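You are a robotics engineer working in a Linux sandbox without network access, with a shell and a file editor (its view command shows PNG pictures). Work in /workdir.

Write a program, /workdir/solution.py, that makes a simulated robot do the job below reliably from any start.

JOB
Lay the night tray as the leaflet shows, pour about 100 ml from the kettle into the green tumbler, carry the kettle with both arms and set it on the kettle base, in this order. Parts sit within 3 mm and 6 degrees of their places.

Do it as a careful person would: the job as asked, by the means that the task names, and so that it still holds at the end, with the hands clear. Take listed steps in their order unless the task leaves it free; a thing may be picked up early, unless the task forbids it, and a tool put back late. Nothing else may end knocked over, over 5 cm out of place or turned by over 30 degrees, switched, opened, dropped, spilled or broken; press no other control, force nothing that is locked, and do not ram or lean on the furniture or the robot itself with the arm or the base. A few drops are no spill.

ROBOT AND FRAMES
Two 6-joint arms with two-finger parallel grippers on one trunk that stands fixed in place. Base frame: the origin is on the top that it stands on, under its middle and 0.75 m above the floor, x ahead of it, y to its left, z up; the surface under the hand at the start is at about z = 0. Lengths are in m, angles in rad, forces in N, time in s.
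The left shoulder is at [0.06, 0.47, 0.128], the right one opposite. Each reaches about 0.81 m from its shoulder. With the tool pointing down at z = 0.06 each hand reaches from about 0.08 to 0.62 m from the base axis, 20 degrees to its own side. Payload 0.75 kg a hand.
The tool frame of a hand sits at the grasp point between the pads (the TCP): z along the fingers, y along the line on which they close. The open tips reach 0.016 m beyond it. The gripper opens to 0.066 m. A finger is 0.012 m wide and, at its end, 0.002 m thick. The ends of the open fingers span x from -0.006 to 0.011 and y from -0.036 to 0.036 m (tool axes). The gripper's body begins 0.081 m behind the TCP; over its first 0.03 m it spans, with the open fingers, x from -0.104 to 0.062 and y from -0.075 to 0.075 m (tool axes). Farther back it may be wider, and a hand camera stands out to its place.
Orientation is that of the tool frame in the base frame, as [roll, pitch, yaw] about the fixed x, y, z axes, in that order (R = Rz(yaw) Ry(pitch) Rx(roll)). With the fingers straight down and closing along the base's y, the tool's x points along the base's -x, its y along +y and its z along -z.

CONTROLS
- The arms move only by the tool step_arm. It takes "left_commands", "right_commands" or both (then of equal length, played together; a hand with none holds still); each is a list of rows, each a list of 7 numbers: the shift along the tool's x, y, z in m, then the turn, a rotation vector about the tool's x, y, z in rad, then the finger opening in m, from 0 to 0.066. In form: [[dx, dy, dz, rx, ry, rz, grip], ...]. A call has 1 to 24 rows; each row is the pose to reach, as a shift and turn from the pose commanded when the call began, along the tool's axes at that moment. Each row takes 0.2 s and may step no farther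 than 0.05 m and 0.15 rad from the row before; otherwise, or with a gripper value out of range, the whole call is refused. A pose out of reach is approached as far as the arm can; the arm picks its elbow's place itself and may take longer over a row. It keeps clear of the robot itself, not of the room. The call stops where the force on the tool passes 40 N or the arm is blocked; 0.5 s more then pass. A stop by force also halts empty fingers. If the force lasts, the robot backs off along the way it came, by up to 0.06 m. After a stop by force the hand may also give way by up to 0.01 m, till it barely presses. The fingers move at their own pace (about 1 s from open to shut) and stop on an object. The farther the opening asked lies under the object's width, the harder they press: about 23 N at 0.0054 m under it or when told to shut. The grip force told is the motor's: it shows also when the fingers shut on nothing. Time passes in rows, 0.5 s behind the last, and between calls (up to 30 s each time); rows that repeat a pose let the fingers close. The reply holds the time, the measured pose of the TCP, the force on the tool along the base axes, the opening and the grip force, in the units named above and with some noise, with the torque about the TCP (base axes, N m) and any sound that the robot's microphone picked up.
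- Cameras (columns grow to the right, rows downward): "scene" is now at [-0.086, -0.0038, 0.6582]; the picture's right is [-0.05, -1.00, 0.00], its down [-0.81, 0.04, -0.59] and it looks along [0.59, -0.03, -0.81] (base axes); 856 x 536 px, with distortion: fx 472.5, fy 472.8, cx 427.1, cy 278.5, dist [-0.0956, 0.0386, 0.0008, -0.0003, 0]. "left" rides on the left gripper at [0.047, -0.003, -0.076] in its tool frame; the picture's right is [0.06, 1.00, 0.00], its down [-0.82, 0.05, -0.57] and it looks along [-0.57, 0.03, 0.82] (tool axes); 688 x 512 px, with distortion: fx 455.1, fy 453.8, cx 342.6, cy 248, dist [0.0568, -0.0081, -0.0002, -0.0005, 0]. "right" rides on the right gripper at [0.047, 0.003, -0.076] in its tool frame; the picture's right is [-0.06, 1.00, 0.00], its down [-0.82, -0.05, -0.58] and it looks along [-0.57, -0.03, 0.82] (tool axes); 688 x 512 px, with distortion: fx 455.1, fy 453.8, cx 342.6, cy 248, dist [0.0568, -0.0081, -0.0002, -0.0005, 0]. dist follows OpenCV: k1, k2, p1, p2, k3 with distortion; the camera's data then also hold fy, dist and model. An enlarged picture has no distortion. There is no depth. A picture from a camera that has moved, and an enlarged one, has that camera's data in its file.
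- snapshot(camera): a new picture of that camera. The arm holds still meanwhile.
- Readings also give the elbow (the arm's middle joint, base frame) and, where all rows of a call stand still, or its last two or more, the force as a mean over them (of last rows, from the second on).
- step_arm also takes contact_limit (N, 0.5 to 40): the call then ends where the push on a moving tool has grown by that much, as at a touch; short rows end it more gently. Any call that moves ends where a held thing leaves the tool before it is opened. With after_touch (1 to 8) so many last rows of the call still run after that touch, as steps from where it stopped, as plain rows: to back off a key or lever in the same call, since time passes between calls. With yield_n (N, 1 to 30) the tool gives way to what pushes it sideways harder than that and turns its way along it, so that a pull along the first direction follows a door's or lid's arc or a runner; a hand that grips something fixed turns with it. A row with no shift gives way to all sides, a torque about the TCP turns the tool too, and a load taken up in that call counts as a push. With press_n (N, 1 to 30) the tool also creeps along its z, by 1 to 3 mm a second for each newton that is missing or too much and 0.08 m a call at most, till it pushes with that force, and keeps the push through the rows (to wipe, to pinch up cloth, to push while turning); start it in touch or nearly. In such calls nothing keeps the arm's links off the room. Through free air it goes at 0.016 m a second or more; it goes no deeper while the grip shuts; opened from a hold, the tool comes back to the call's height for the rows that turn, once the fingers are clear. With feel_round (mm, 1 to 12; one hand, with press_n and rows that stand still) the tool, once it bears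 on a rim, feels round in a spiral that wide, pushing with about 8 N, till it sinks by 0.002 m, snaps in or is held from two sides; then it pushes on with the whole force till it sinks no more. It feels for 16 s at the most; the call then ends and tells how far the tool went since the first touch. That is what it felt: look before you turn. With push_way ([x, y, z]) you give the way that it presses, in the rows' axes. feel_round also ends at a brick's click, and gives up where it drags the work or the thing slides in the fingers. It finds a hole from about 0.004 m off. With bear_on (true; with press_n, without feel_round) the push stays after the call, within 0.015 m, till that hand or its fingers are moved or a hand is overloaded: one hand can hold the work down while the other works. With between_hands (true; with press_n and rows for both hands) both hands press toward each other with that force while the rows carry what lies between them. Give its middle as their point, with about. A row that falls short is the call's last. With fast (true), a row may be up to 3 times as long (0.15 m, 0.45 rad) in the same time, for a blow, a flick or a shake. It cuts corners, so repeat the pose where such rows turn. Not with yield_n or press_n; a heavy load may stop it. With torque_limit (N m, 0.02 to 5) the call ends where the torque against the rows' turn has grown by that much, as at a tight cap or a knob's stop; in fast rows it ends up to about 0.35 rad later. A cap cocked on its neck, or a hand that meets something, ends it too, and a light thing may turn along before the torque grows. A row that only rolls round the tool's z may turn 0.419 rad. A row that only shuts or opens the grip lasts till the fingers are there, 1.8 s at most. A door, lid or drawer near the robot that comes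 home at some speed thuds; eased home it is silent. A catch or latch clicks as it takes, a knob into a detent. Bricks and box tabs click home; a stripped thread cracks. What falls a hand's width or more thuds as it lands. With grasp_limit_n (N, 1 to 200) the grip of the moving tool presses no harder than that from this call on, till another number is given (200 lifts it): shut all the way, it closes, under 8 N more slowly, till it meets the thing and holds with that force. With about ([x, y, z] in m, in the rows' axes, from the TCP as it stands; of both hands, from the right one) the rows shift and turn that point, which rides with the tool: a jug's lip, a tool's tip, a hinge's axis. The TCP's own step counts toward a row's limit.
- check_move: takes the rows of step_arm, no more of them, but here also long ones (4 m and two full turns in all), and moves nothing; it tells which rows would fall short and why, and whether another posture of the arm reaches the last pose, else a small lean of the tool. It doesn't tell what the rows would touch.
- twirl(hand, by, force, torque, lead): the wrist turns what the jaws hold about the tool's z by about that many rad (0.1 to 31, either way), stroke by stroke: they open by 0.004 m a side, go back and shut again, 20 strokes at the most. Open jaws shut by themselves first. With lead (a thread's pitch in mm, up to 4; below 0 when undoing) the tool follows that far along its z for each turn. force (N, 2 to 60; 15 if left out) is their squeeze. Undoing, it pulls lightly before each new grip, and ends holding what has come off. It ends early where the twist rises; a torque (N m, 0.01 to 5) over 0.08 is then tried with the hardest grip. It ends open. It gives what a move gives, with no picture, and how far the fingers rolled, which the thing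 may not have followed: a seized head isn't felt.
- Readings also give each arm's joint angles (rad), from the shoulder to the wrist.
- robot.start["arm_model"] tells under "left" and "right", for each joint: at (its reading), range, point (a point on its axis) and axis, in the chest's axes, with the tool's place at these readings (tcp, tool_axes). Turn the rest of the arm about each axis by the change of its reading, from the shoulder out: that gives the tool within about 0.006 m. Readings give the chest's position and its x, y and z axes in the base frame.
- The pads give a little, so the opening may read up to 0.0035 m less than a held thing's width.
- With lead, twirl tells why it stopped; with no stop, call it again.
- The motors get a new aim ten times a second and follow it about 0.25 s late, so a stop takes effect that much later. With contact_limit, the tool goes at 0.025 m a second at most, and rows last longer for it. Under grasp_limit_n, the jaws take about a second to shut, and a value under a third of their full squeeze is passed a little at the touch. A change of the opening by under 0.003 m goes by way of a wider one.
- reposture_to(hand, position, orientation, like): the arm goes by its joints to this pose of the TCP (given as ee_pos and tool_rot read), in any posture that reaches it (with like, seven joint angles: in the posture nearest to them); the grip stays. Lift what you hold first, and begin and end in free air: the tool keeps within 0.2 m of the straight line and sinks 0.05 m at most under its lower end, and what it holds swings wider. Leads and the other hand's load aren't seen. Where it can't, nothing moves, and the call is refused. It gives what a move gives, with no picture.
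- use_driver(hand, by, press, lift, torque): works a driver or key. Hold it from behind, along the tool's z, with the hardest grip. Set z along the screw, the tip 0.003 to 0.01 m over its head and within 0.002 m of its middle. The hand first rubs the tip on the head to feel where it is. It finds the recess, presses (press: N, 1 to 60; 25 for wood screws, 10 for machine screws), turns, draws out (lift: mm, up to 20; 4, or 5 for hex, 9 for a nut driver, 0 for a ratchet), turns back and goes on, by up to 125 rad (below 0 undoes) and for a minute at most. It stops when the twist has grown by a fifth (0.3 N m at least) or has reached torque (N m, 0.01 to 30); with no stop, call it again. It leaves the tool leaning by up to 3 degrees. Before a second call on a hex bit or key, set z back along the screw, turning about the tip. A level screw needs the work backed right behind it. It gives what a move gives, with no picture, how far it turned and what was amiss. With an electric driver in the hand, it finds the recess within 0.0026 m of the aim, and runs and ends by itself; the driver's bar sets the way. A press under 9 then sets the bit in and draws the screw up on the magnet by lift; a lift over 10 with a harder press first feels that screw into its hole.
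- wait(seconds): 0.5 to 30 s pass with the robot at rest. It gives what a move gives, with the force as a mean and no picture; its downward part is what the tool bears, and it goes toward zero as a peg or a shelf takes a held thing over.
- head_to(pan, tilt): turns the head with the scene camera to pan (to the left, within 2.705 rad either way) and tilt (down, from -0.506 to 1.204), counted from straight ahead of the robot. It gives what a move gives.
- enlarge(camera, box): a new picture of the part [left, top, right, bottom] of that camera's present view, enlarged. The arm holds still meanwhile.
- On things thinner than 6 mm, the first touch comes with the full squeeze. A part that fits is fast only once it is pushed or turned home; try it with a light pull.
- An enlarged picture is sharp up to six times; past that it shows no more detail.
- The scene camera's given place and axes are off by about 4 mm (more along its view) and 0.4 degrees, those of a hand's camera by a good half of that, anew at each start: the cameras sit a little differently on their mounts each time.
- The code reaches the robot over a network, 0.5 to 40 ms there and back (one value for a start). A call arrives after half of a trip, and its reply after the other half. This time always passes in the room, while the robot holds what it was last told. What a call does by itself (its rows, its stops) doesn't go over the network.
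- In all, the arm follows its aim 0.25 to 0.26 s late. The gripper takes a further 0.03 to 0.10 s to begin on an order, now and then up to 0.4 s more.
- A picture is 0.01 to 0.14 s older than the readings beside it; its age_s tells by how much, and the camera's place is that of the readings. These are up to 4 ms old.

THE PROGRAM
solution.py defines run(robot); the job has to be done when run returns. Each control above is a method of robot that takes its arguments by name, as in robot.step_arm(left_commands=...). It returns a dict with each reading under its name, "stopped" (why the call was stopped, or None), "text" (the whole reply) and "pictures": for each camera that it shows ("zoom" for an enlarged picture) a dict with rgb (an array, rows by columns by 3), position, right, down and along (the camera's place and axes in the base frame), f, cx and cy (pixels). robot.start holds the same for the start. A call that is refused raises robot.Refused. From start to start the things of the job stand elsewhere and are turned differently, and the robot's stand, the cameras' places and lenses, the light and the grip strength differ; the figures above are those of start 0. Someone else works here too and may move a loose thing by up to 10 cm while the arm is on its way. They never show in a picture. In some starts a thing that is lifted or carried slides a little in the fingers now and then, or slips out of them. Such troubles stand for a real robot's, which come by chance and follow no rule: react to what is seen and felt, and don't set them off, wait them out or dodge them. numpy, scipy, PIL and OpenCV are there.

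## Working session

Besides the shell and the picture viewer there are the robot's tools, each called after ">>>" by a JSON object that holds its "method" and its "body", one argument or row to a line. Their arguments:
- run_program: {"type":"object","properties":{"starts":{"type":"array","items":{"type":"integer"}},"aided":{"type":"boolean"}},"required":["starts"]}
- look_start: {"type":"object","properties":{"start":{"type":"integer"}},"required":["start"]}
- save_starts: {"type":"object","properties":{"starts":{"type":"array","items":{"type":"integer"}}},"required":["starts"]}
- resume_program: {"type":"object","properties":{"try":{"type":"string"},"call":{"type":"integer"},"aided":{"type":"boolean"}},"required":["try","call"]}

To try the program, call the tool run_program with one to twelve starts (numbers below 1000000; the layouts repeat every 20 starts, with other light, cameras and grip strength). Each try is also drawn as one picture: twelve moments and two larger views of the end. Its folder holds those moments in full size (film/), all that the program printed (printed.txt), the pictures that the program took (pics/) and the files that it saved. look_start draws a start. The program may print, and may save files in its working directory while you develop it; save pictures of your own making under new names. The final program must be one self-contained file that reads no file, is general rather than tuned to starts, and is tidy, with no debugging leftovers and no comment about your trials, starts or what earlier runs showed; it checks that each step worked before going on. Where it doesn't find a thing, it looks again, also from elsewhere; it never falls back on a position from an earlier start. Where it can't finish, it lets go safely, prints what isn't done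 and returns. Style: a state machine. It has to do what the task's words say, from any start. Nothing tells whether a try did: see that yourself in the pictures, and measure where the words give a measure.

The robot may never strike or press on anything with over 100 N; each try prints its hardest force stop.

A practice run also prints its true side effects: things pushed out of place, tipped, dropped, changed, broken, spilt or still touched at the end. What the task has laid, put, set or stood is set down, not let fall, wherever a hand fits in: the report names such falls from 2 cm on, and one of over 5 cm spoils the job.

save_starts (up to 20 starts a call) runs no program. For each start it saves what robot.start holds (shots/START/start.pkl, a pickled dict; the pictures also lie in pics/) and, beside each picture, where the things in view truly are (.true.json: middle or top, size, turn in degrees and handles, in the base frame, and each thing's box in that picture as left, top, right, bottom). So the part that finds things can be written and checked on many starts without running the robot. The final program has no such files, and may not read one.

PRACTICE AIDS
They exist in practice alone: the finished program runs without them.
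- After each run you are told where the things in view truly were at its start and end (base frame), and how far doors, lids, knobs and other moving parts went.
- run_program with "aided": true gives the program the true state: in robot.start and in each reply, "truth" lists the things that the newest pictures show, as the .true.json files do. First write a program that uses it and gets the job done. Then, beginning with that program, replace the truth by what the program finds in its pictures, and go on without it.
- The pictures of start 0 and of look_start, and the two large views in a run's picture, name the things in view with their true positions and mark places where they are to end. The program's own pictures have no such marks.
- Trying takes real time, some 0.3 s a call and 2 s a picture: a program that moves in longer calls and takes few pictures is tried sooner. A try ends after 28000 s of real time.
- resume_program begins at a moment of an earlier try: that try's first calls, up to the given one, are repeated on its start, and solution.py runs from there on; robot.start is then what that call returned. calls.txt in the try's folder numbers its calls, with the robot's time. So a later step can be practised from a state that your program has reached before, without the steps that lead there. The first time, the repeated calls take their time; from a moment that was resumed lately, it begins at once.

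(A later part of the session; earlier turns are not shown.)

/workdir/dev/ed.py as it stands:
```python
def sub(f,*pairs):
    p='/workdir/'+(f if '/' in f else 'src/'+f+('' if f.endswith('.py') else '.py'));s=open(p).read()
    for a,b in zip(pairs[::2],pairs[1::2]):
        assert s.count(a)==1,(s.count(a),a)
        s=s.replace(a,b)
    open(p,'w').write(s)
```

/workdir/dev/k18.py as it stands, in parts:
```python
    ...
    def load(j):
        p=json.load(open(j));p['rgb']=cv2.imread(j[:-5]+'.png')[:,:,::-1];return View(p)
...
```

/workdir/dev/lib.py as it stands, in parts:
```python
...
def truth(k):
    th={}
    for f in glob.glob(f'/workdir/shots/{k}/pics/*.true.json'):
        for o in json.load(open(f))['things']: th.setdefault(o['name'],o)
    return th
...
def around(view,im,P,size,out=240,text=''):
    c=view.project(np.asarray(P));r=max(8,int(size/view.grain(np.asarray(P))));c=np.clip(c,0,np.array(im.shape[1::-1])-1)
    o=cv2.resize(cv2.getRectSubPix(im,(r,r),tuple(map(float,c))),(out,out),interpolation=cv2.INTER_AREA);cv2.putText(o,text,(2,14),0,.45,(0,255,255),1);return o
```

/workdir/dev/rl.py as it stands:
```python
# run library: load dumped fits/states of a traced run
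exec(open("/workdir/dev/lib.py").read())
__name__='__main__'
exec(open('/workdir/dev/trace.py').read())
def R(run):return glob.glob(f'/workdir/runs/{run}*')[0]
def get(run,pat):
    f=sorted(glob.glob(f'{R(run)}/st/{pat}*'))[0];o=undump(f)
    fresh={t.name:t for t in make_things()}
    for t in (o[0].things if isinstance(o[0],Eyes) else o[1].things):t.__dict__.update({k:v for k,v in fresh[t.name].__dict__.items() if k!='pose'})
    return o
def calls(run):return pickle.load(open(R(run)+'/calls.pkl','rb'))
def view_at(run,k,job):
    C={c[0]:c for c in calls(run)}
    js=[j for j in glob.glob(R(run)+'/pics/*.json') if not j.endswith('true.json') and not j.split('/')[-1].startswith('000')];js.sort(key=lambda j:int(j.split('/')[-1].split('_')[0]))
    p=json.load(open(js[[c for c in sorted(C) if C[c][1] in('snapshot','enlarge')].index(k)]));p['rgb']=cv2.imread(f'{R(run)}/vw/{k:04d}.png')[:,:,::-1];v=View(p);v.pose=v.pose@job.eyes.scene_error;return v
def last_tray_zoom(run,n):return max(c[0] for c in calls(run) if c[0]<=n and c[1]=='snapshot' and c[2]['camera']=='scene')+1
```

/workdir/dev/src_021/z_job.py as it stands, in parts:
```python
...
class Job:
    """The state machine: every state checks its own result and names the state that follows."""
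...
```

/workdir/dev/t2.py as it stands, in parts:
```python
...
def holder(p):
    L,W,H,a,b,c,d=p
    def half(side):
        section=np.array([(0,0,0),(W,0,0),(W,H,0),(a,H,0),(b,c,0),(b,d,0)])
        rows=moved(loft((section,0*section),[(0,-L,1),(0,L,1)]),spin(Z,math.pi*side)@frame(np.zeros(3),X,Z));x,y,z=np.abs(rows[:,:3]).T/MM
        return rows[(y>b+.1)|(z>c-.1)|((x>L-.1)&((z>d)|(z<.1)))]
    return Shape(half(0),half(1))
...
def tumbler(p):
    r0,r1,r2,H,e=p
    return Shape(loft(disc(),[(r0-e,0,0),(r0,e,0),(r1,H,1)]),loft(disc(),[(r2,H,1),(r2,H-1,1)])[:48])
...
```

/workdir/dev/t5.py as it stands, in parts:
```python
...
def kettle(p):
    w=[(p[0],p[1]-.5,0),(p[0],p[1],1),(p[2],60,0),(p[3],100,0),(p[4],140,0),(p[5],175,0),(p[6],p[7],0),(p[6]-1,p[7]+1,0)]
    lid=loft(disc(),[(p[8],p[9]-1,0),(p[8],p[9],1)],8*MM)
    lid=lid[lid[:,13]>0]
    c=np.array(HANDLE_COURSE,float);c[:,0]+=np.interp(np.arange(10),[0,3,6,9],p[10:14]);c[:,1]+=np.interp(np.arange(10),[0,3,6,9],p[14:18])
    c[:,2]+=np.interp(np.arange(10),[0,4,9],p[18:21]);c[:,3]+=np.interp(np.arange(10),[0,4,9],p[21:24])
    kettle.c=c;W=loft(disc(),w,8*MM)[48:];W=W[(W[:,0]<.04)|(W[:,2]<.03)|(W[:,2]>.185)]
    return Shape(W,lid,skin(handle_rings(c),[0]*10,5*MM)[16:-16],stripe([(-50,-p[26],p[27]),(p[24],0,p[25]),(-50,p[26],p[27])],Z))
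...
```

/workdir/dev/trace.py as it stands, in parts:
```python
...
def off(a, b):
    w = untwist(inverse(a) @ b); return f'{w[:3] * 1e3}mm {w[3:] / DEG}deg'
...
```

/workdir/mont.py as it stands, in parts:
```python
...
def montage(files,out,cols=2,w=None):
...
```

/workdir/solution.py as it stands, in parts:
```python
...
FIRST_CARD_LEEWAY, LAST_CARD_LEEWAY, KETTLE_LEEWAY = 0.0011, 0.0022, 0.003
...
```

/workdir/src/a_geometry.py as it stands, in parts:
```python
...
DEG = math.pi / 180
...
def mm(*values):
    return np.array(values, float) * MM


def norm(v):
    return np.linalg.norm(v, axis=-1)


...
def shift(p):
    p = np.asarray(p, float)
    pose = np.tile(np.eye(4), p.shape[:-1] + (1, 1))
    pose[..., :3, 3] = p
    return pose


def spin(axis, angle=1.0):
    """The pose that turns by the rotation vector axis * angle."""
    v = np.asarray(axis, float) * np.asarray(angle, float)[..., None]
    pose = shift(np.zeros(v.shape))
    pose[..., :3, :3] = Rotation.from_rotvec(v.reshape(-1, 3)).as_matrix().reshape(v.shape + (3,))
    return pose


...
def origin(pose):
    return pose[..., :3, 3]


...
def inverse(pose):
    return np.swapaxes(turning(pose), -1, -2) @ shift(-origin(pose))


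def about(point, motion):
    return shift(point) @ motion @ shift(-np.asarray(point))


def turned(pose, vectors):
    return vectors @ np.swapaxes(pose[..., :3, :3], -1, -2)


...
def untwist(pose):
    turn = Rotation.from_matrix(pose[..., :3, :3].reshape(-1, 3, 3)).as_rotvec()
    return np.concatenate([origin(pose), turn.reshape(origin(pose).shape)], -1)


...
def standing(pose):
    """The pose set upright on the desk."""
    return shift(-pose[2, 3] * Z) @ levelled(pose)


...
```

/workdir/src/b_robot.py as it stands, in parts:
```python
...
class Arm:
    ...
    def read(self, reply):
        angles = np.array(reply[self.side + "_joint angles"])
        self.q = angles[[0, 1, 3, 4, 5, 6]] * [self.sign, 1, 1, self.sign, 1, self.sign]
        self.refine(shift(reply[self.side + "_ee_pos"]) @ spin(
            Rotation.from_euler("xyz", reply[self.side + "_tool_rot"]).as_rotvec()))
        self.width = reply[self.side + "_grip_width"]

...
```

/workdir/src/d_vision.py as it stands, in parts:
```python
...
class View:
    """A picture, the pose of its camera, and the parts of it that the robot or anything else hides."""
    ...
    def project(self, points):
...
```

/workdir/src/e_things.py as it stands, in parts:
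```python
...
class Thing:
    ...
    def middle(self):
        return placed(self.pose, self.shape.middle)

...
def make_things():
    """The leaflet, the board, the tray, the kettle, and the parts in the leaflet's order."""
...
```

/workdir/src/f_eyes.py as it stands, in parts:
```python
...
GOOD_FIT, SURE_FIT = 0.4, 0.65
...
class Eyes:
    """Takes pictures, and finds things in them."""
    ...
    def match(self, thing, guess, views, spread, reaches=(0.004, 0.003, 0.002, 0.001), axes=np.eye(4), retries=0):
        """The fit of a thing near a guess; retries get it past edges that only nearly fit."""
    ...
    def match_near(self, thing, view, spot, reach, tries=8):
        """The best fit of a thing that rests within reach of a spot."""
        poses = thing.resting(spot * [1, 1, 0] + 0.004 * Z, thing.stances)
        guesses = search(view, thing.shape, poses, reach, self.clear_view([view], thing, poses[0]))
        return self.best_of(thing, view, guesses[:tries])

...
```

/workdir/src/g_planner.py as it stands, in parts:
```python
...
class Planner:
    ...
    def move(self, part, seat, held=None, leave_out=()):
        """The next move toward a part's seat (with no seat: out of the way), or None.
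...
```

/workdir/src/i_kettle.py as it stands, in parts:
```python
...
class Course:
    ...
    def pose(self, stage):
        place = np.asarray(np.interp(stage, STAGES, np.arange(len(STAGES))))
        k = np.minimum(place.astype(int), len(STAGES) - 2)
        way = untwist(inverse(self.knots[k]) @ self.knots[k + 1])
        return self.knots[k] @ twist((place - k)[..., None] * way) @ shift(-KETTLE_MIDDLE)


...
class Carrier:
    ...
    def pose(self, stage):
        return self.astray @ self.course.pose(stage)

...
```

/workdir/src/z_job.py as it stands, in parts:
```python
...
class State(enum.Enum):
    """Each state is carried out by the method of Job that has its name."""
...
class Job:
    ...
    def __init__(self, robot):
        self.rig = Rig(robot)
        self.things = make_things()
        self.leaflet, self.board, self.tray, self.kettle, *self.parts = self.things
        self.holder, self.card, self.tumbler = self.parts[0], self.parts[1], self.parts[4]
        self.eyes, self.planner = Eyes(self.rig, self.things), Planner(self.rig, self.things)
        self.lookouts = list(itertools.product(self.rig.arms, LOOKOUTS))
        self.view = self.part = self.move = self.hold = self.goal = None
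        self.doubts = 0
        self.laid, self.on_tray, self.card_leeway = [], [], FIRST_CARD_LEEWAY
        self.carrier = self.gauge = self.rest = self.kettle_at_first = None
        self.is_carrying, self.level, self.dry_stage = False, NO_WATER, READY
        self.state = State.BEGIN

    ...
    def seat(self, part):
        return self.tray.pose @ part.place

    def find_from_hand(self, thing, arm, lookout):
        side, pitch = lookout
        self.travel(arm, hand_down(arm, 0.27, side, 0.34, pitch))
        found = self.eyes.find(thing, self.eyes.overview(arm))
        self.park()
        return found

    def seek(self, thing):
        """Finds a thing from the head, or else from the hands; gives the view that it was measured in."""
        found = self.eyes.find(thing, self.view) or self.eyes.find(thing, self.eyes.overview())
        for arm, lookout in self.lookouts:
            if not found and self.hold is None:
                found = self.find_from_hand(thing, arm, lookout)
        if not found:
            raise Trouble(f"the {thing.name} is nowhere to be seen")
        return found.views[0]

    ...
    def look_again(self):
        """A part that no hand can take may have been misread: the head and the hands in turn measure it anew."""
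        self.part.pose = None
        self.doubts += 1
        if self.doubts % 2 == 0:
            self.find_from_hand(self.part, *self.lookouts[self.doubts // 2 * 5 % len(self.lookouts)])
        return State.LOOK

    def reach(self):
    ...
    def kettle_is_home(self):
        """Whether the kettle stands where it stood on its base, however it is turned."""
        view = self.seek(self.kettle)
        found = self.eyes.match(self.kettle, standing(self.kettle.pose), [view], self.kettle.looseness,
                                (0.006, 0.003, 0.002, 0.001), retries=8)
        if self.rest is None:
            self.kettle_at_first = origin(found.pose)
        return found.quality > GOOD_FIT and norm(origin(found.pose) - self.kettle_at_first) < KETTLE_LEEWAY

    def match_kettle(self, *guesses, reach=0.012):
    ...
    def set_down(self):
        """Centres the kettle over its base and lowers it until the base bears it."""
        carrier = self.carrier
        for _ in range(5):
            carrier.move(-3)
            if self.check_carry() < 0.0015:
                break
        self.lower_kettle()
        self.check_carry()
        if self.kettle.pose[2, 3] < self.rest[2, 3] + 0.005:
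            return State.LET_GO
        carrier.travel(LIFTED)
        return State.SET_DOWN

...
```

```bash
cd /workdir && cat src/i_kettle.py
```

```text
# ---------------------------------------------------------------------------------- carrying the kettle

KETTLE_MIDDLE, KETTLE_WEIGHT, RIM = mm(3, 0, 80), 10.5, mm(0, 0, 110)
KETTLE_POINTS = np.vstack([circle(24) * np.interp(z, *np.array(KETTLE_WALL).T[1::-1]) * MM + z * MM * Z
                           for z in np.linspace(15, 189, 10)] + [SPOUT, mm(-66, 0, 162), mm(0, 0, 15), mm(122, 0, 60)])
# Places on the handle, and the way that it runs there. The left hand takes the top, the right one the lower part.
HANDLE_PLACES = {"left": [(mm(73, 0, 189), X)],
                 "right": [(mm(118, 0, 100), unit(mm(-12, 0, -99))), (mm(113, 0, 80), unit(mm(-33, 0, -94)))]}
# For each hand: swings about the handle and pitches (degrees), and the share of the tilt that its pads let pass.
GRIP_CHOICES = {"left": (range(-10, 11, 10), range(-30, 1, 5), np.arange(0, 0.7, 0.15)),
                "right": (range(-40, 41, 10), range(-50, 11, 10), np.arange(0.15, 1.0, 0.15))}
# The handle tends to slide along the left fingers, so they reach well past it.
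OVERREACH = {"left": shift(0.018 * Z), "right": np.eye(4)}
MOST_TORQUE = 16.0  # that a shoulder can still lift
STRIDES = mm(14, 16, 28, 50, 40, 50)  # how far each joint goes in a row

# A stage of the course is the kettle's tilt in degrees; the stages below 0 lift it straight off its base.
ON_BASE, LIFTED, READY, LAST_POUR = -10, 0, 40, 84
STAGES = np.r_[2 * ON_BASE, LIFTED:LAST_POUR + 1:4]
CHECKED_STAGES = np.r_[ON_BASE, ON_BASE, STAGES[2::2]]  # the first stands for the open hand before the handle


class Course:
    """The kettle's way from its base until it pours into a tumbler, as low as the things on the desk allow."""

    def __init__(self, rest, rim, turn, solids):
        self.turn = turn
        share = np.clip(STAGES / READY, 0, 1)
        share -= 0.1 * np.sin(2 * math.pi * share)
        facing = spin(Z, turn * share) @ turning(rest)
        poses = facing @ spin(Y, -np.maximum(STAGES, 0) * DEG)
        poured = shift(rim + 0.008 * facing[:, :3, 0]) @ poses @ shift(-SPOUT)
        start, ready = placed(rest, KETTLE_MIDDLE), placed(poured[STAGES == READY][0], KETTLE_MIDDLE)
        carried = shift(start + share[:, None] * (ready - start) * [1, 1, 0]) @ poses @ shift(-KETTLE_MIDDLE)
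        poses = np.where(STAGES[:, None, None] < READY, carried, poured)
        rises = np.arange(0.022, 0.2, 0.004)
        points = placed(shift(rises[:, None, None] * Z) @ poses, KETTLE_POINTS)
        is_free = (clearance(points, solids, most=0.03) > 0.02) & (points[..., 2].min(-1) > 0.03)
        heights = poses[:, 2, 3] + np.where(is_free, 0, rises[:, None]).max(0) + 0.004
        heights = np.maximum(heights, poses[:, 2, 3] + rises[0])
        middles = heights + turned(poses, KETTLE_MIDDLE)[:, 2]
        is_carried = STAGES <= READY
        eased = (middles[is_carried] - 0.005 * np.abs(STAGES[:, None] - STAGES[is_carried])).max(1)
        poses[2:, 2, 3] = (heights + np.maximum(eased - middles, 0))[2:]
        poses[:2] = shift([-0.025 * Z, 0.025 * Z]) @ rest
        self.knots = poses @ shift(KETTLE_MIDDLE)

    def pose(self, stage):
        place = np.asarray(np.interp(stage, STAGES, np.arange(len(STAGES))))
        k = np.minimum(place.astype(int), len(STAGES) - 2)
        way = untwist(inverse(self.knots[k]) @ self.knots[k + 1])
        return self.knots[k] @ twist((place - k)[..., None] * way) @ shift(-KETTLE_MIDDLE)


def pivoted(grip, pivot, stage):
    """A hand's pose on the kettle. The pads let the handle pivot, so the hand need not tilt all the way."""
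    return grip @ spin(Y, pivot * np.maximum(stage, 0) * DEG)


def hand_loads(kettle, upper, lower):
    """What the kettle puts on two points of its handle."""
    span, weight = turned(kettle, lower - upper), -KETTLE_WEIGHT * Z
    moment = np.cross(turned(kettle, KETTLE_MIDDLE - upper), weight)
    on_lower = (np.cross(moment, span) + 0.5 * dot(weight, span)[..., None] * span) / dot(span, span)[..., None]
    return weight - on_lower, on_lower


def handle_grips(side, kettle):
    """The grips that a hand can have without touching more than the handle: poses, pivots and costs."""
    rows, choices = [], itertools.product(HANDLE_PLACES[side], *GRIP_CHOICES[side], (0, 1))
    for (point, along), swing, pitch, pivot, flip in choices:
        across = turned(spin(along, swing * DEG), Y)
        pose = frame(point, np.cross(across, along), across) @ spin(Y, pitch * DEG) @ spin(Z, math.pi * flip)
        cost = 0.8 * pivot + (swing / 35) ** 2 + (side == "left") * (pitch / 30) ** 2 + 10 * point[2]
        rows.append((pose, -pivot if flip else pivot, cost))
    poses, pivots, costs = map(np.array, zip(*rows))
    held = pivoted(poses, pivots, np.array([[0], [READY], [LAST_POUR]])) @ OVERREACH[side]
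    is_clear = ((clearance(placed(held, finger_points(0.045)), kettle.body[:-2]) > -0.003)
                & (clearance(placed(held, HAND_POINTS), kettle.body) > 0.008)).all(0)
    return poses[is_clear], pivots[is_clear], costs[is_clear]


def best_grips(arm, grips, course, loads, solids, sight):
    """The few grips with which an arm follows a course best, as (cost, pose, pivot, tool poses)."""
    (poses, pivots, costs), stages = grips, CHECKED_STAGES
    tools = course.pose(stages) @ pivoted(poses[:, None], pivots[:, None], stages)
    tools[:, 0] = tools[:, 0] @ shift(-0.045 * Z)
    tools[:, 1:] = tools[:, 1:] @ OVERREACH[arm.side]
    q, room = arm.solve(tools)
    room = np.minimum(room.min(1), 0.8 - np.abs(np.diff(q, axis=1)).max((1, 2)))
    chosen = np.flatnonzero(room > 0)
    torques = arm.torques(q[chosen], loads)[..., 1]
    spare = MOST_TORQUE - torques[:, stages > READY].max(1)
    costs = costs[chosen] + 0.06 / (room[chosen] + 0.03) + 5 * np.exp(-1.2 * spare) + 0.5 * torques[:, 1]
    found = []
    for cost, k in sorted(zip(costs[spare > 0], chosen[spare > 0]))[:40]:
        gap = arm.gaps(q[k], finger_points(OPEN), solids).min()
        view = arm.gaps(q[k, stages > 60], finger_points(OPEN), [sight]).min()
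        if gap > 0.008 and view > 0:
            found.append((cost + 0.015 / gap - 60 * min(view, 0.015), poses[k], pivots[k], tools[k]))
    return sorted(found, key=lambda grip: grip[0])[:8]


def plan_pour(rig, kettle, rest, tumbler, solids, eye):
    """The best course from the kettle's rest, and pair of grips, that leave the head a view of the water."""
    rim, water = placed(tumbler.pose, RIM), placed(tumbler.pose, RIM / 2)
    sight = drum(12, 30, 400).at(frame(water, eye - water, Y))
    grips, plans = [handle_grips(arm.side, kettle) for arm in rig.arms], []
    upper, lower = HANDLE_PLACES["left"][0][0], HANDLE_PLACES["right"][-1][0]
    hand = np.vstack([finger_points(OPEN), HAND_POINTS])
    for turn in np.arange(-30, 61, 10) * DEG:
        course = Course(rest, rim, turn, solids)
        view = clearance(placed(course.pose(np.arange(64, LAST_POUR, 6)), KETTLE_POINTS), [sight], most=0.02).min()
        if view < 0 or clearance(placed(course.pose(np.arange(2, LAST_POUR, 2)), KETTLE_POINTS), solids).min() < 0.012:
            continue
        loads = hand_loads(course.pose(CHECKED_STAGES), upper, lower)
        lefts, rights = (best_grips(arm, grips[k], course, loads[k], solids, sight) for k, arm in enumerate(rig.arms))
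        for left, right in itertools.product(lefts, rights):
            if clearance(placed(inverse(left[3]) @ right[3], hand), HAND_HULL).min() > 0.012:
                plans.append((left[0] + right[0] - 40 * view + 0.3 * abs(turn), course, left[1:3], right[1:3]))
    if not plans:
        raise Trouble("no way to pour with both hands")
    return min(plans, key=lambda plan: plan[0])[1:]


class Carrier:
    """Moves the kettle along its course with both hands, and keeps the soft arms from sagging under it."""

    def __init__(self, rig, course, *grips):
        self.rig, self.course = rig, course
        self.grips, self.pivots = map(np.array, zip(*grips))
        self.offsets = np.zeros((2, 3))
        self.stage = LIFTED
        self.astray = np.eye(4)  # leads from the course to the kettle, until that has been brought onto it
        self.widths = self.taken_at = None

    def pose(self, stage):
        return self.astray @ self.course.pose(stage)

    def holds(self, stage):
        return self.pose(stage) @ pivoted(self.grips, self.pivots, stage)

    def hands(self):
        """The points where the fingers hold the handle."""
        return np.array([origin(arm.tool() @ inverse(OVERREACH[arm.side])) for arm in self.rig.arms])

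    def postures(self, stage):
        holds = shift(self.offsets) @ self.holds(stage)
        return np.array([arm.solve(hold @ OVERREACH[arm.side])[0] for arm, hold in zip(self.rig.arms, holds)])

    def free_arms(self):
        return [arm for arm in self.rig.arms if arm.grip > 0 or not 0.02 < arm.width < 0.05]

    def feel(self):
        """Makes sure that the fingers' openings have not jumped, as they do when the handle slides."""
        before, self.widths = self.widths, np.array([arm.width for arm in self.rig.arms])
        if self.free_arms():
            raise Trouble("a hand has lost the kettle")
        if before is not None and self.stage > LIFTED and np.abs(self.widths - before).max() > 0.0008:
            raise Trouble("the kettle has slid in the hands")

    def is_loose(self):
        return norm(origin(self.grips) - self.taken_at).max() > 0.015

    def move(self, stage, share=1.0, gain=0.6):
        """Goes to a stage, bearing this share of the weight, and learns from where the hands come to rest."""
        aims = np.array([arm.aim for arm in self.rig.arms])
        count, lag = 1 + int((np.abs(self.postures(stage) - aims) / STRIDES).max()), aims - self.postures(self.stage)
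        path = np.array([self.postures(stage + rest * (self.stage - stage)) + rest * lag
                         for rest in np.linspace(1, 0, count + 1)[1:]])
        for arm, load in zip(self.rig.arms, hand_loads(self.pose(stage), *origin(self.grips))):
            arm.load = share * load
        self.stage = stage
        self.rig.play(dict(zip(self.rig.arms, np.swapaxes(path, 0, 1))))
        self.feel()
        self.offsets = (self.offsets + gain * self.misses()).clip(-0.02, 0.02)

    def travel(self, stage):
        for step in np.linspace(self.stage, stage, 2 + int(abs(stage - self.stage) / 5))[1:]:
            self.move(step)

    def find_stage(self):
        """After a stop: takes the stage that is nearest to where the hands are."""
        self.astray = np.eye(4)
        self.stage = min(range(ON_BASE, LAST_POUR),
                         key=lambda stage: norm(origin(self.holds(stage)) - self.hands()).sum())

    def slides(self):
        """The poses that the kettle may have come to by sliding in one hand and pivoting in the other."""
        hands = self.hands()
        rolls = about(hands[0], spin(unit(hands[1] - hands[0]), np.arange(-15, 16, 5) * DEG))
        pivots = [about(hand, spin(arm.tool()[:3, 1], np.arange(-36, 37, 2) * DEG))
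                  for hand, arm in zip(hands, self.rig.arms)]
        return combined(rolls, np.concatenate(pivots)) @ self.felt()

    def swings(self):
        """The poses that the kettle may have swung to about the one hand that still holds it."""
        k = self.rig.arms.index(self.rig.other(*self.free_arms()))
        turns = combined(combined(yaws(31, 10, -30), spin(X, np.array([-10, 0, 10]) * DEG)),
                         spin(Y, -np.arange(0, 100, 6) * DEG))
        facing = turning(levelled(self.pose(min(self.stage, READY))))
        return shift(self.hands()[k]) @ facing @ turns @ shift(-origin(self.grips[k]))

    def meet(self, kettle):
        """Takes the kettle to be at this pose, beside the nearest stage of the course."""
        stages = np.arange(LIFTED, LAST_POUR)
        ways = placed(self.course.pose(stages), KETTLE_POINTS) - placed(kettle, KETTLE_POINTS)
        self.stage = stages[norm(ways[..., :2]).mean(1).argmin()]
        self.astray = kettle @ inverse(self.course.pose(self.stage))

    def take_up(self, kettle):
        """Takes over the weight of the kettle where it stands or hangs, lifts it and brings it onto the course."""
        self.meet(kettle)
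        self.grips[:, :3, 3] = self.taken_at = placed(inverse(kettle), self.hands())
        self.offsets, self.widths = np.zeros((2, 3)), None
        goal, lifts = self.course.pose(self.stage), shift(np.outer(mm(2.5, 6, 12.5, 20, 25), Z)) @ kettle
        count = 1 + int(norm(placed(goal, KETTLE_POINTS) - placed(lifts[-1], KETTLE_POINTS)).max() / 0.012)
        for k, pose in enumerate([*lifts, *between(lifts[-1], goal, count)]):
            self.astray = pose @ inverse(goal)
            self.move(self.stage, min(0.4 * (k + 1), 1), 0.4)

    def misses(self):
        """How far each hand is from its place, without the part that only stretches the handle."""
        wanted = origin(self.holds(self.stage))
        misses = wanted - self.hands()
        along = unit(wanted[1] - wanted[0])
        return misses - np.outer([-0.5, 0.5], along * ((misses[1] - misses[0]) @ along))

    def felt(self):
        """The kettle's pose as the hands tell it."""
        wanted = origin(self.holds(self.stage))
        hands = wanted - self.misses()
        swing = np.cross(unit(wanted[1] - wanted[0]), unit(hands[1] - hands[0]))
        return shift(hands.mean(0)) @ spin(swing) @ shift(-wanted.mean(0)) @ self.pose(self.stage)

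    def correct(self, seen):
        """Moves the grips to where the kettle has slid in them; if it is only a little askew, turns them as well."""
        places = placed(inverse(seen) @ self.felt(), origin(self.grips))
        if is_near(seen, self.felt(), 0.1, 7 * DEG):
            self.grips = inverse(seen) @ self.pose(self.stage) @ self.grips
        self.grips[:, :3, 3] = places
```

```bash
cd /workdir && cat dev/k13.py; cat dev/k17.py | head -60; cat > dev/m5.py <<'E'
exec(open('/workdir/dev/rl.py').read())
np.set_printoptions(precision=1)
run=sys.argv[1]
js=sorted([f for f in glob.glob(R(run)+'/pics/*.json') if not f.endswith('true.json')],key=lambda f:int(f.split('/')[-1].split('_')[0]))
def pic(f):
    p=json.load(open(f));p['rgb']=cv2.imread(f[:-5]+'.png')[:,:,::-1];return p
things=make_things();kettle=things[3];eyes=Eyes(None,things)
o=truth(int(run.split('start')[1])%20)['kettle base'];spot=np.r_[o['centre'][:2],0]
names=[f.split('/')[-1] for f in js];first=None;ims=[]
for i,f in enumerate(js):
    if 'scene' not in names[i]:continue
    for g in js[i+1:i+9]:
        if 'zoom' not in g:break
        v=View(pic(g))
        if norm(v.project(spot+.1*Z)-[428,268])<70:
            m=eyes.match_near(kettle,v,spot,.025) if first is None else eyes.match(kettle,first,[v],kettle.looseness,(.012,.006,.003,.0015))
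            m=eyes.match(kettle,standing(m.pose),[v],kettle.looseness,(.006,.003,.002,.001),retries=8)
            first=m.pose if first is None else first
            print(g.split('/')[-1],f'q{m.quality:.2f}',(origin(m.pose)-origin(first))*1e3,untwist(inverse(first)@m.pose)[3:]/DEG)
            ims.append(around(v,np.clip(v.rgb[:,:,::-1]*1.8,0,255).astype(np.uint8),origin(first)+.03*Z,.22,400,g.split('/')[-1]))
montage(ims[1:13],'v/a.png',4,None)
E
python dev/m5.py 023_start106
```

```text
# kettle offset from its first place at each let_go, by truth (lid centre)
exec(open('/workdir/dev/rl.py').read())
for run in sys.argv[1:]:
    C=calls(run); first=None; out=[]
    ends=[int(f.split('/')[-1][1:5]) for f in sorted(glob.glob(R(run)+'/st/s*_let_go.pkl'))]
    tr=[(c[0],{o['name']:o for o in c[3]['truth']}) for c in C if 'truth' in c[3]]
    tr=[(n,d) for n,d in tr if 'kettle lid' in d and 'kettle' in d and 'kettle base' in d]
    for e in [0]+ends:
        n,d=next(((n,d) for n,d in tr if n>e+5),(None,None))
        if d: out.append(f"{n}: {(np.array(d['kettle lid']['centre'])-d['kettle base']['centre'])[:2]*1e3} z{d['kettle']['centre'][2]} y{d['kettle']['yaw']}")
    print(run,*out)
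import numpy as np, math
# start: tray(x,y,yaw), tumbler, tin(+yaw), jar, holder(+yaw), card(+yaw), kettle lid, kettle base   (mm, from the run report)
D={100:((254,173,-93),(259,247),(278,163,-93),(276,88),(216,125,87),(216,126,-93),(485,286),(484,286)),
102:((261,72,-98),(270,145),(283,61,82),(273,-16),(218,28,82),(220,26,-98),(485,187),(484,186)),
103:((264,66,-92),(268,141),(287,58,88),(287,-21),(228,18,-92),(228,17,-92),(486,187),(484,186)),
104:((257,170,-90),(257,245),(282,162,180),(283,85),(221,121,-90),(221,120,-90),(482,284),(483,286)),
107:((272,153,-102),(289,225),(294,140,-103),(280,64),(228,111,-102),(228,112,-102),(486,286),(484,286)),
114:((264,156,-87),(259,230),(289,150,3),(295,72),(231,105,-86),(229,104,-86),(483,285),(484,286)),
116:((189,10,-82),(179,85),(215,6,98),(226,-72),(162,-44,98),(162,-44,-82),(434,138),(434,136)),
119:((225,112,-102),(241,184),(248,99,-102),(232,23),(180,70,78),(181,70,-102),(485,234),(484,236)),
101:((223,116,-87),(218,191),(247,110,-177),(252,34),(190,65,-87),(190,64,-87),(485,237),(484,236)),
108:((268,123,-95),(273,198),(292,112,-5),(287,36),(229,76,85),(227,75,-95),(482,237),(484,236)),
111:((219,145,-5),(144,152),(229,168,175),(305,164),(265,107,175),(265,106,-5),(484,186),(484,186)),
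113:((268,77,-87),(264,153),(293,71,-177),(298,-6),(236,26,93),(235,24,-87),(481,186),(484,186))}
NOM=[('tumbler',(-75,0),0),('tin',(8,24),90),('jar',(85,26),0),('holder',(50,-35),180),('card',(50,-35),360)]
def report(D):
  for s,(t,*P) in D.items():
    a=math.radians(t[2]);R=np.array([[math.cos(a),math.sin(a)],[-math.sin(a),math.cos(a)]]);o=[]
    for (n,nom,sym),p in zip(NOM,P):
        e=R@(np.array(p[:2])-t[:2])-nom
        o.append(f"{n} {np.hypot(*e):.1f}"+(f"/{(p[2]-t[2]+sym/2)%sym-sym/2:.0f}d" if sym else ''))
    print(s,*o,f"card-holder {np.hypot(*(np.array(P[4][:2])-P[3][:2])):.1f} kettle {np.hypot(*(np.array(P[5])-P[6])):.1f}",sep=' | ')
if __name__=='__main__': report(D)
011_zoom.json q0.52 [0. 0. 0.] [0. 0. 0.]
305_zoom.json q0.52 [ 0.   0.1 -0.1] [-0.  0. -0.]
520_zoom.json q0.52 [ 2.4  1.9 -0. ] [-0.  -0.1  0.3]
588_zoom.json q0.50 [3.1 3.6 0.4] [-0.2 -0.1  3. ]
646_zoom.json q0.52 [1.4 1.8 1.6] [-0.2 -0.3 -1. ]
647_zoom.json q0.52 [2.2 2.3 0.5] [-0.2 -0.1 -0.3]
716_zoom.json q0.51 [4.7 3.1 0.3] [-0.1 -0.1  1.9]
784_zoom.json q0.51 [3.3 1.3 0.7] [-0.2 -0.2 -0.5]
852_zoom.json q0.50 [ 5.8  4.1 -0.3] [-0.   0.   0.5]
910_zoom.json q0.52 [ 6.3  3.7 -0.2] [0.  0.  1.2]
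911_zoom.json q0.52 [ 6.2  3.6 -0.1] [0.  0.  1.2]
963_zoom.json q0.53 [-0.1  0.1  0.8] [-0.2 -0.2  0.9]
```

View /workdir/v/a.png

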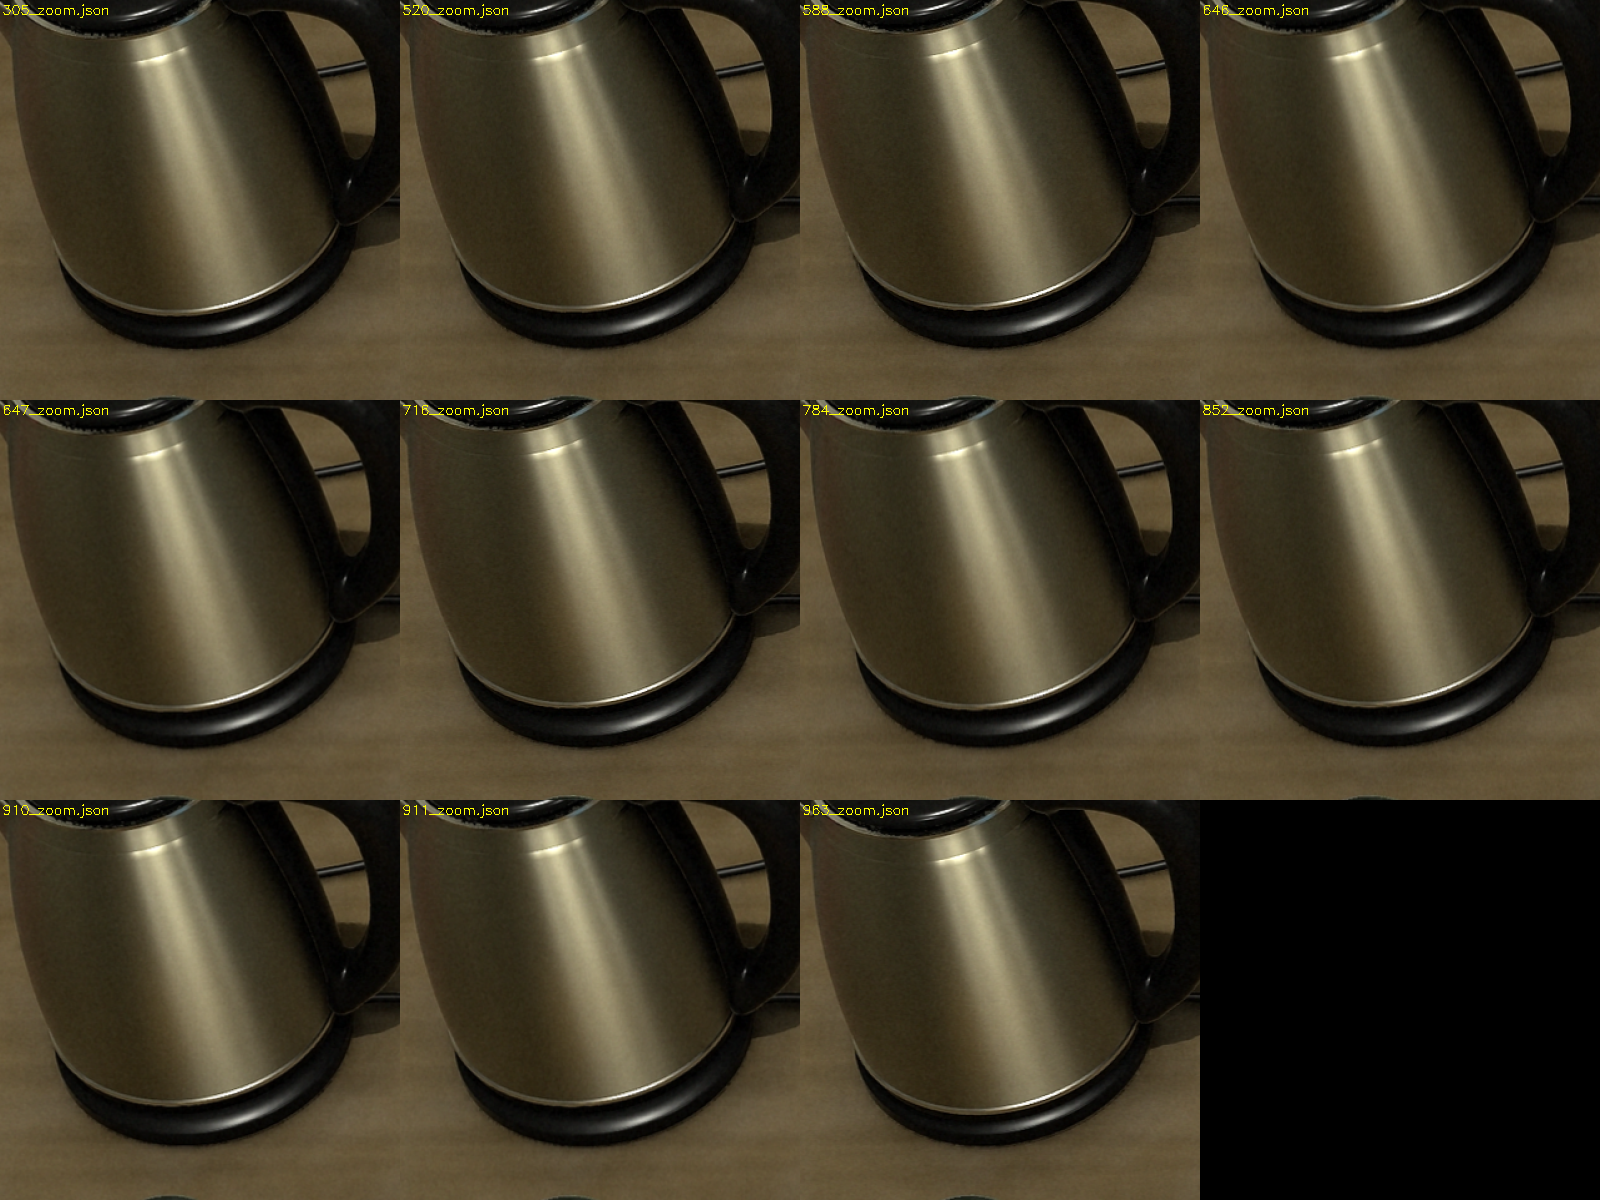

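```bash
cd /workdir && cat > dev/e24.py <<'E'
from ed import *
sub('z_job','''        self.lookouts = list(itertools.product(self.rig.arms, LOOKOUTS))
''','''        self.lookouts = [(arm, *lookout) for lookout in LOOKOUTS for arm in self.rig.arms]
''','''    def find_from_hand(self, thing, arm, lookout):
        side, pitch = lookout
''','''    def find_from_hand(self, thing, arm, side, pitch):
''','''        for arm, lookout in self.lookouts:
            if not found and self.hold is None:
                found = self.find_from_hand(thing, arm, lookout)
''','''        for lookout in self.lookouts:
            if not found and self.hold is None:
                found = self.find_from_hand(thing, *lookout)
''','''        self.doubts += 1
        if self.doubts % 2 == 0:
            self.find_from_hand(self.part, *self.lookouts[self.doubts // 2 * 5 % len(self.lookouts)])
        return State.LOOK
''','''        if self.doubts % 2:
            self.find_from_hand(self.part, *self.lookouts[self.doubts // 2 % len(self.lookouts)])
        self.doubts += 1
        return State.LOOK
''','''        self.carrier = self.gauge = self.rest = self.kettle_at_first = None
''','''        self.carrier = self.gauge = self.rest = self.aimed_at = self.kettle_at_first = None
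''','''        """Whether the kettle stands where it stood on its base, however it is turned."""
''','''        """Whether the kettle stands where it stood on its base, however it is turned.

        If it was set down a little off, the next try aims off the other way."""
''','''        return found.quality > GOOD_FIT and norm(origin(found.pose) - self.kettle_at_first) < KETTLE_LEEWAY
''','''        miss = origin(found.pose) - self.kettle_at_first
        if found.quality > GOOD_FIT and self.aimed_at is not None and norm(miss) < 4 * KETTLE_LEEWAY:
            self.rest = shift(-0.6 * miss * [1, 1, 0]) @ self.aimed_at
        return found.quality > GOOD_FIT and norm(miss) < KETTLE_LEEWAY
''','''        if self.kettle.pose[2, 3] < self.rest[2, 3] + 0.005:
            return State.LET_GO
''','''        if self.kettle.pose[2, 3] < self.rest[2, 3] + 0.005:
            self.aimed_at = self.rest
            return State.LET_GO
''')
E
cd dev && python e24.py; cd ..; cat dev/build.sh dev/x_stop.py; ls runs/024_start131/st | grep '^s'; grep -n "kettle_is_home" src/*.py
```

```text
#!/bin/bash
# build.sh           -> final program
# build.sh trace [state.pkl] [extra.py] -> with logging (and resuming from a saved state)
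cd /workdir
cat src/*.py > solution.py
if [ "$1" = trace ]; then
  cat dev/trace.py >> solution.py
  [ -n "$2" ] && echo "RESUME = '$(realpath $2)'" >> solution.py
  [ -n "$3" ] && cat $3 >> solution.py
fi
python -c "compile(open('solution.py').read(),'s','exec')"
_choose = Job.choose
def _choose2(s):
    try: return _choose(s)
    except Trouble as e:
        dump(('CHOOSE', s), 'zfail'); raise RuntimeError('stop: ' + str(e))
Job.choose = _choose2
s0000_begin.pkl
s0006_look.pkl
s0017_calibrate.pkl
s0040_look.pkl
s0043_calibrate.pkl
s0065_look.pkl
s0068_choose.pkl
src/z_job.py:216:            return State.DONE if self.kettle_is_home() and self.is_poured() else State.REACH_KETTLE
src/z_job.py:399:    def kettle_is_home(self):
```

```bash
cd /workdir && cat > dev/x_two.py <<'E'
# test bed: (1) a misread holder is measured anew from a hand, (2) set-down feedback of the kettle
_choose = Job.choose
PH = dict(n=0, k=0)
def _choose2(s):
    PH['n'] += 1
    if PH['n'] == 1:
        h = s.holder; PH['true'] = h.pose.copy(); s.doubts = 1; s.part, s.move = h, None
        h.pose = about(h.middle(), spin(h.pose[:3, 0], math.pi)) @ h.pose
        return State.LOOK_AGAIN
    if PH['n'] == 2:
        r = _choose(s); print('after look_again', r, off(PH['true'], s.holder.pose), s.move and s.move.cost)
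        s.level = 0.063; s.parts = []; s.things.remove(s.tumbler); s.tumbler.pose = s.seat(s.tumbler); s.move = None
        s.kettle_is_home(); return State.REACH_KETTLE
    if PH['n'] == 3: s.kettle_at_first = s.kettle_at_first + mm(*PH.setdefault('bias', (-2, -2, 0)))
    home = s.kettle_is_home()
    print('home', home, 'aim', (origin(s.aimed_at) - s.kettle_at_first) * 1e3 if s.aimed_at is not None else None, 'next', (origin(s.rest) - s.kettle_at_first) * 1e3)
    return State.DONE if home or PH['n'] > 5 else State.REACH_KETTLE
Job.choose = _choose2
E
dev/build.sh trace "" dev/x_two.py; (timeout 1500 python dev/t3.py 20 21 22 23 24 25 26 27 28 30 31 32 33 35 36 37 39 > /tmp/t3.txt 2>&1 &)
```

```text
(no output)
```

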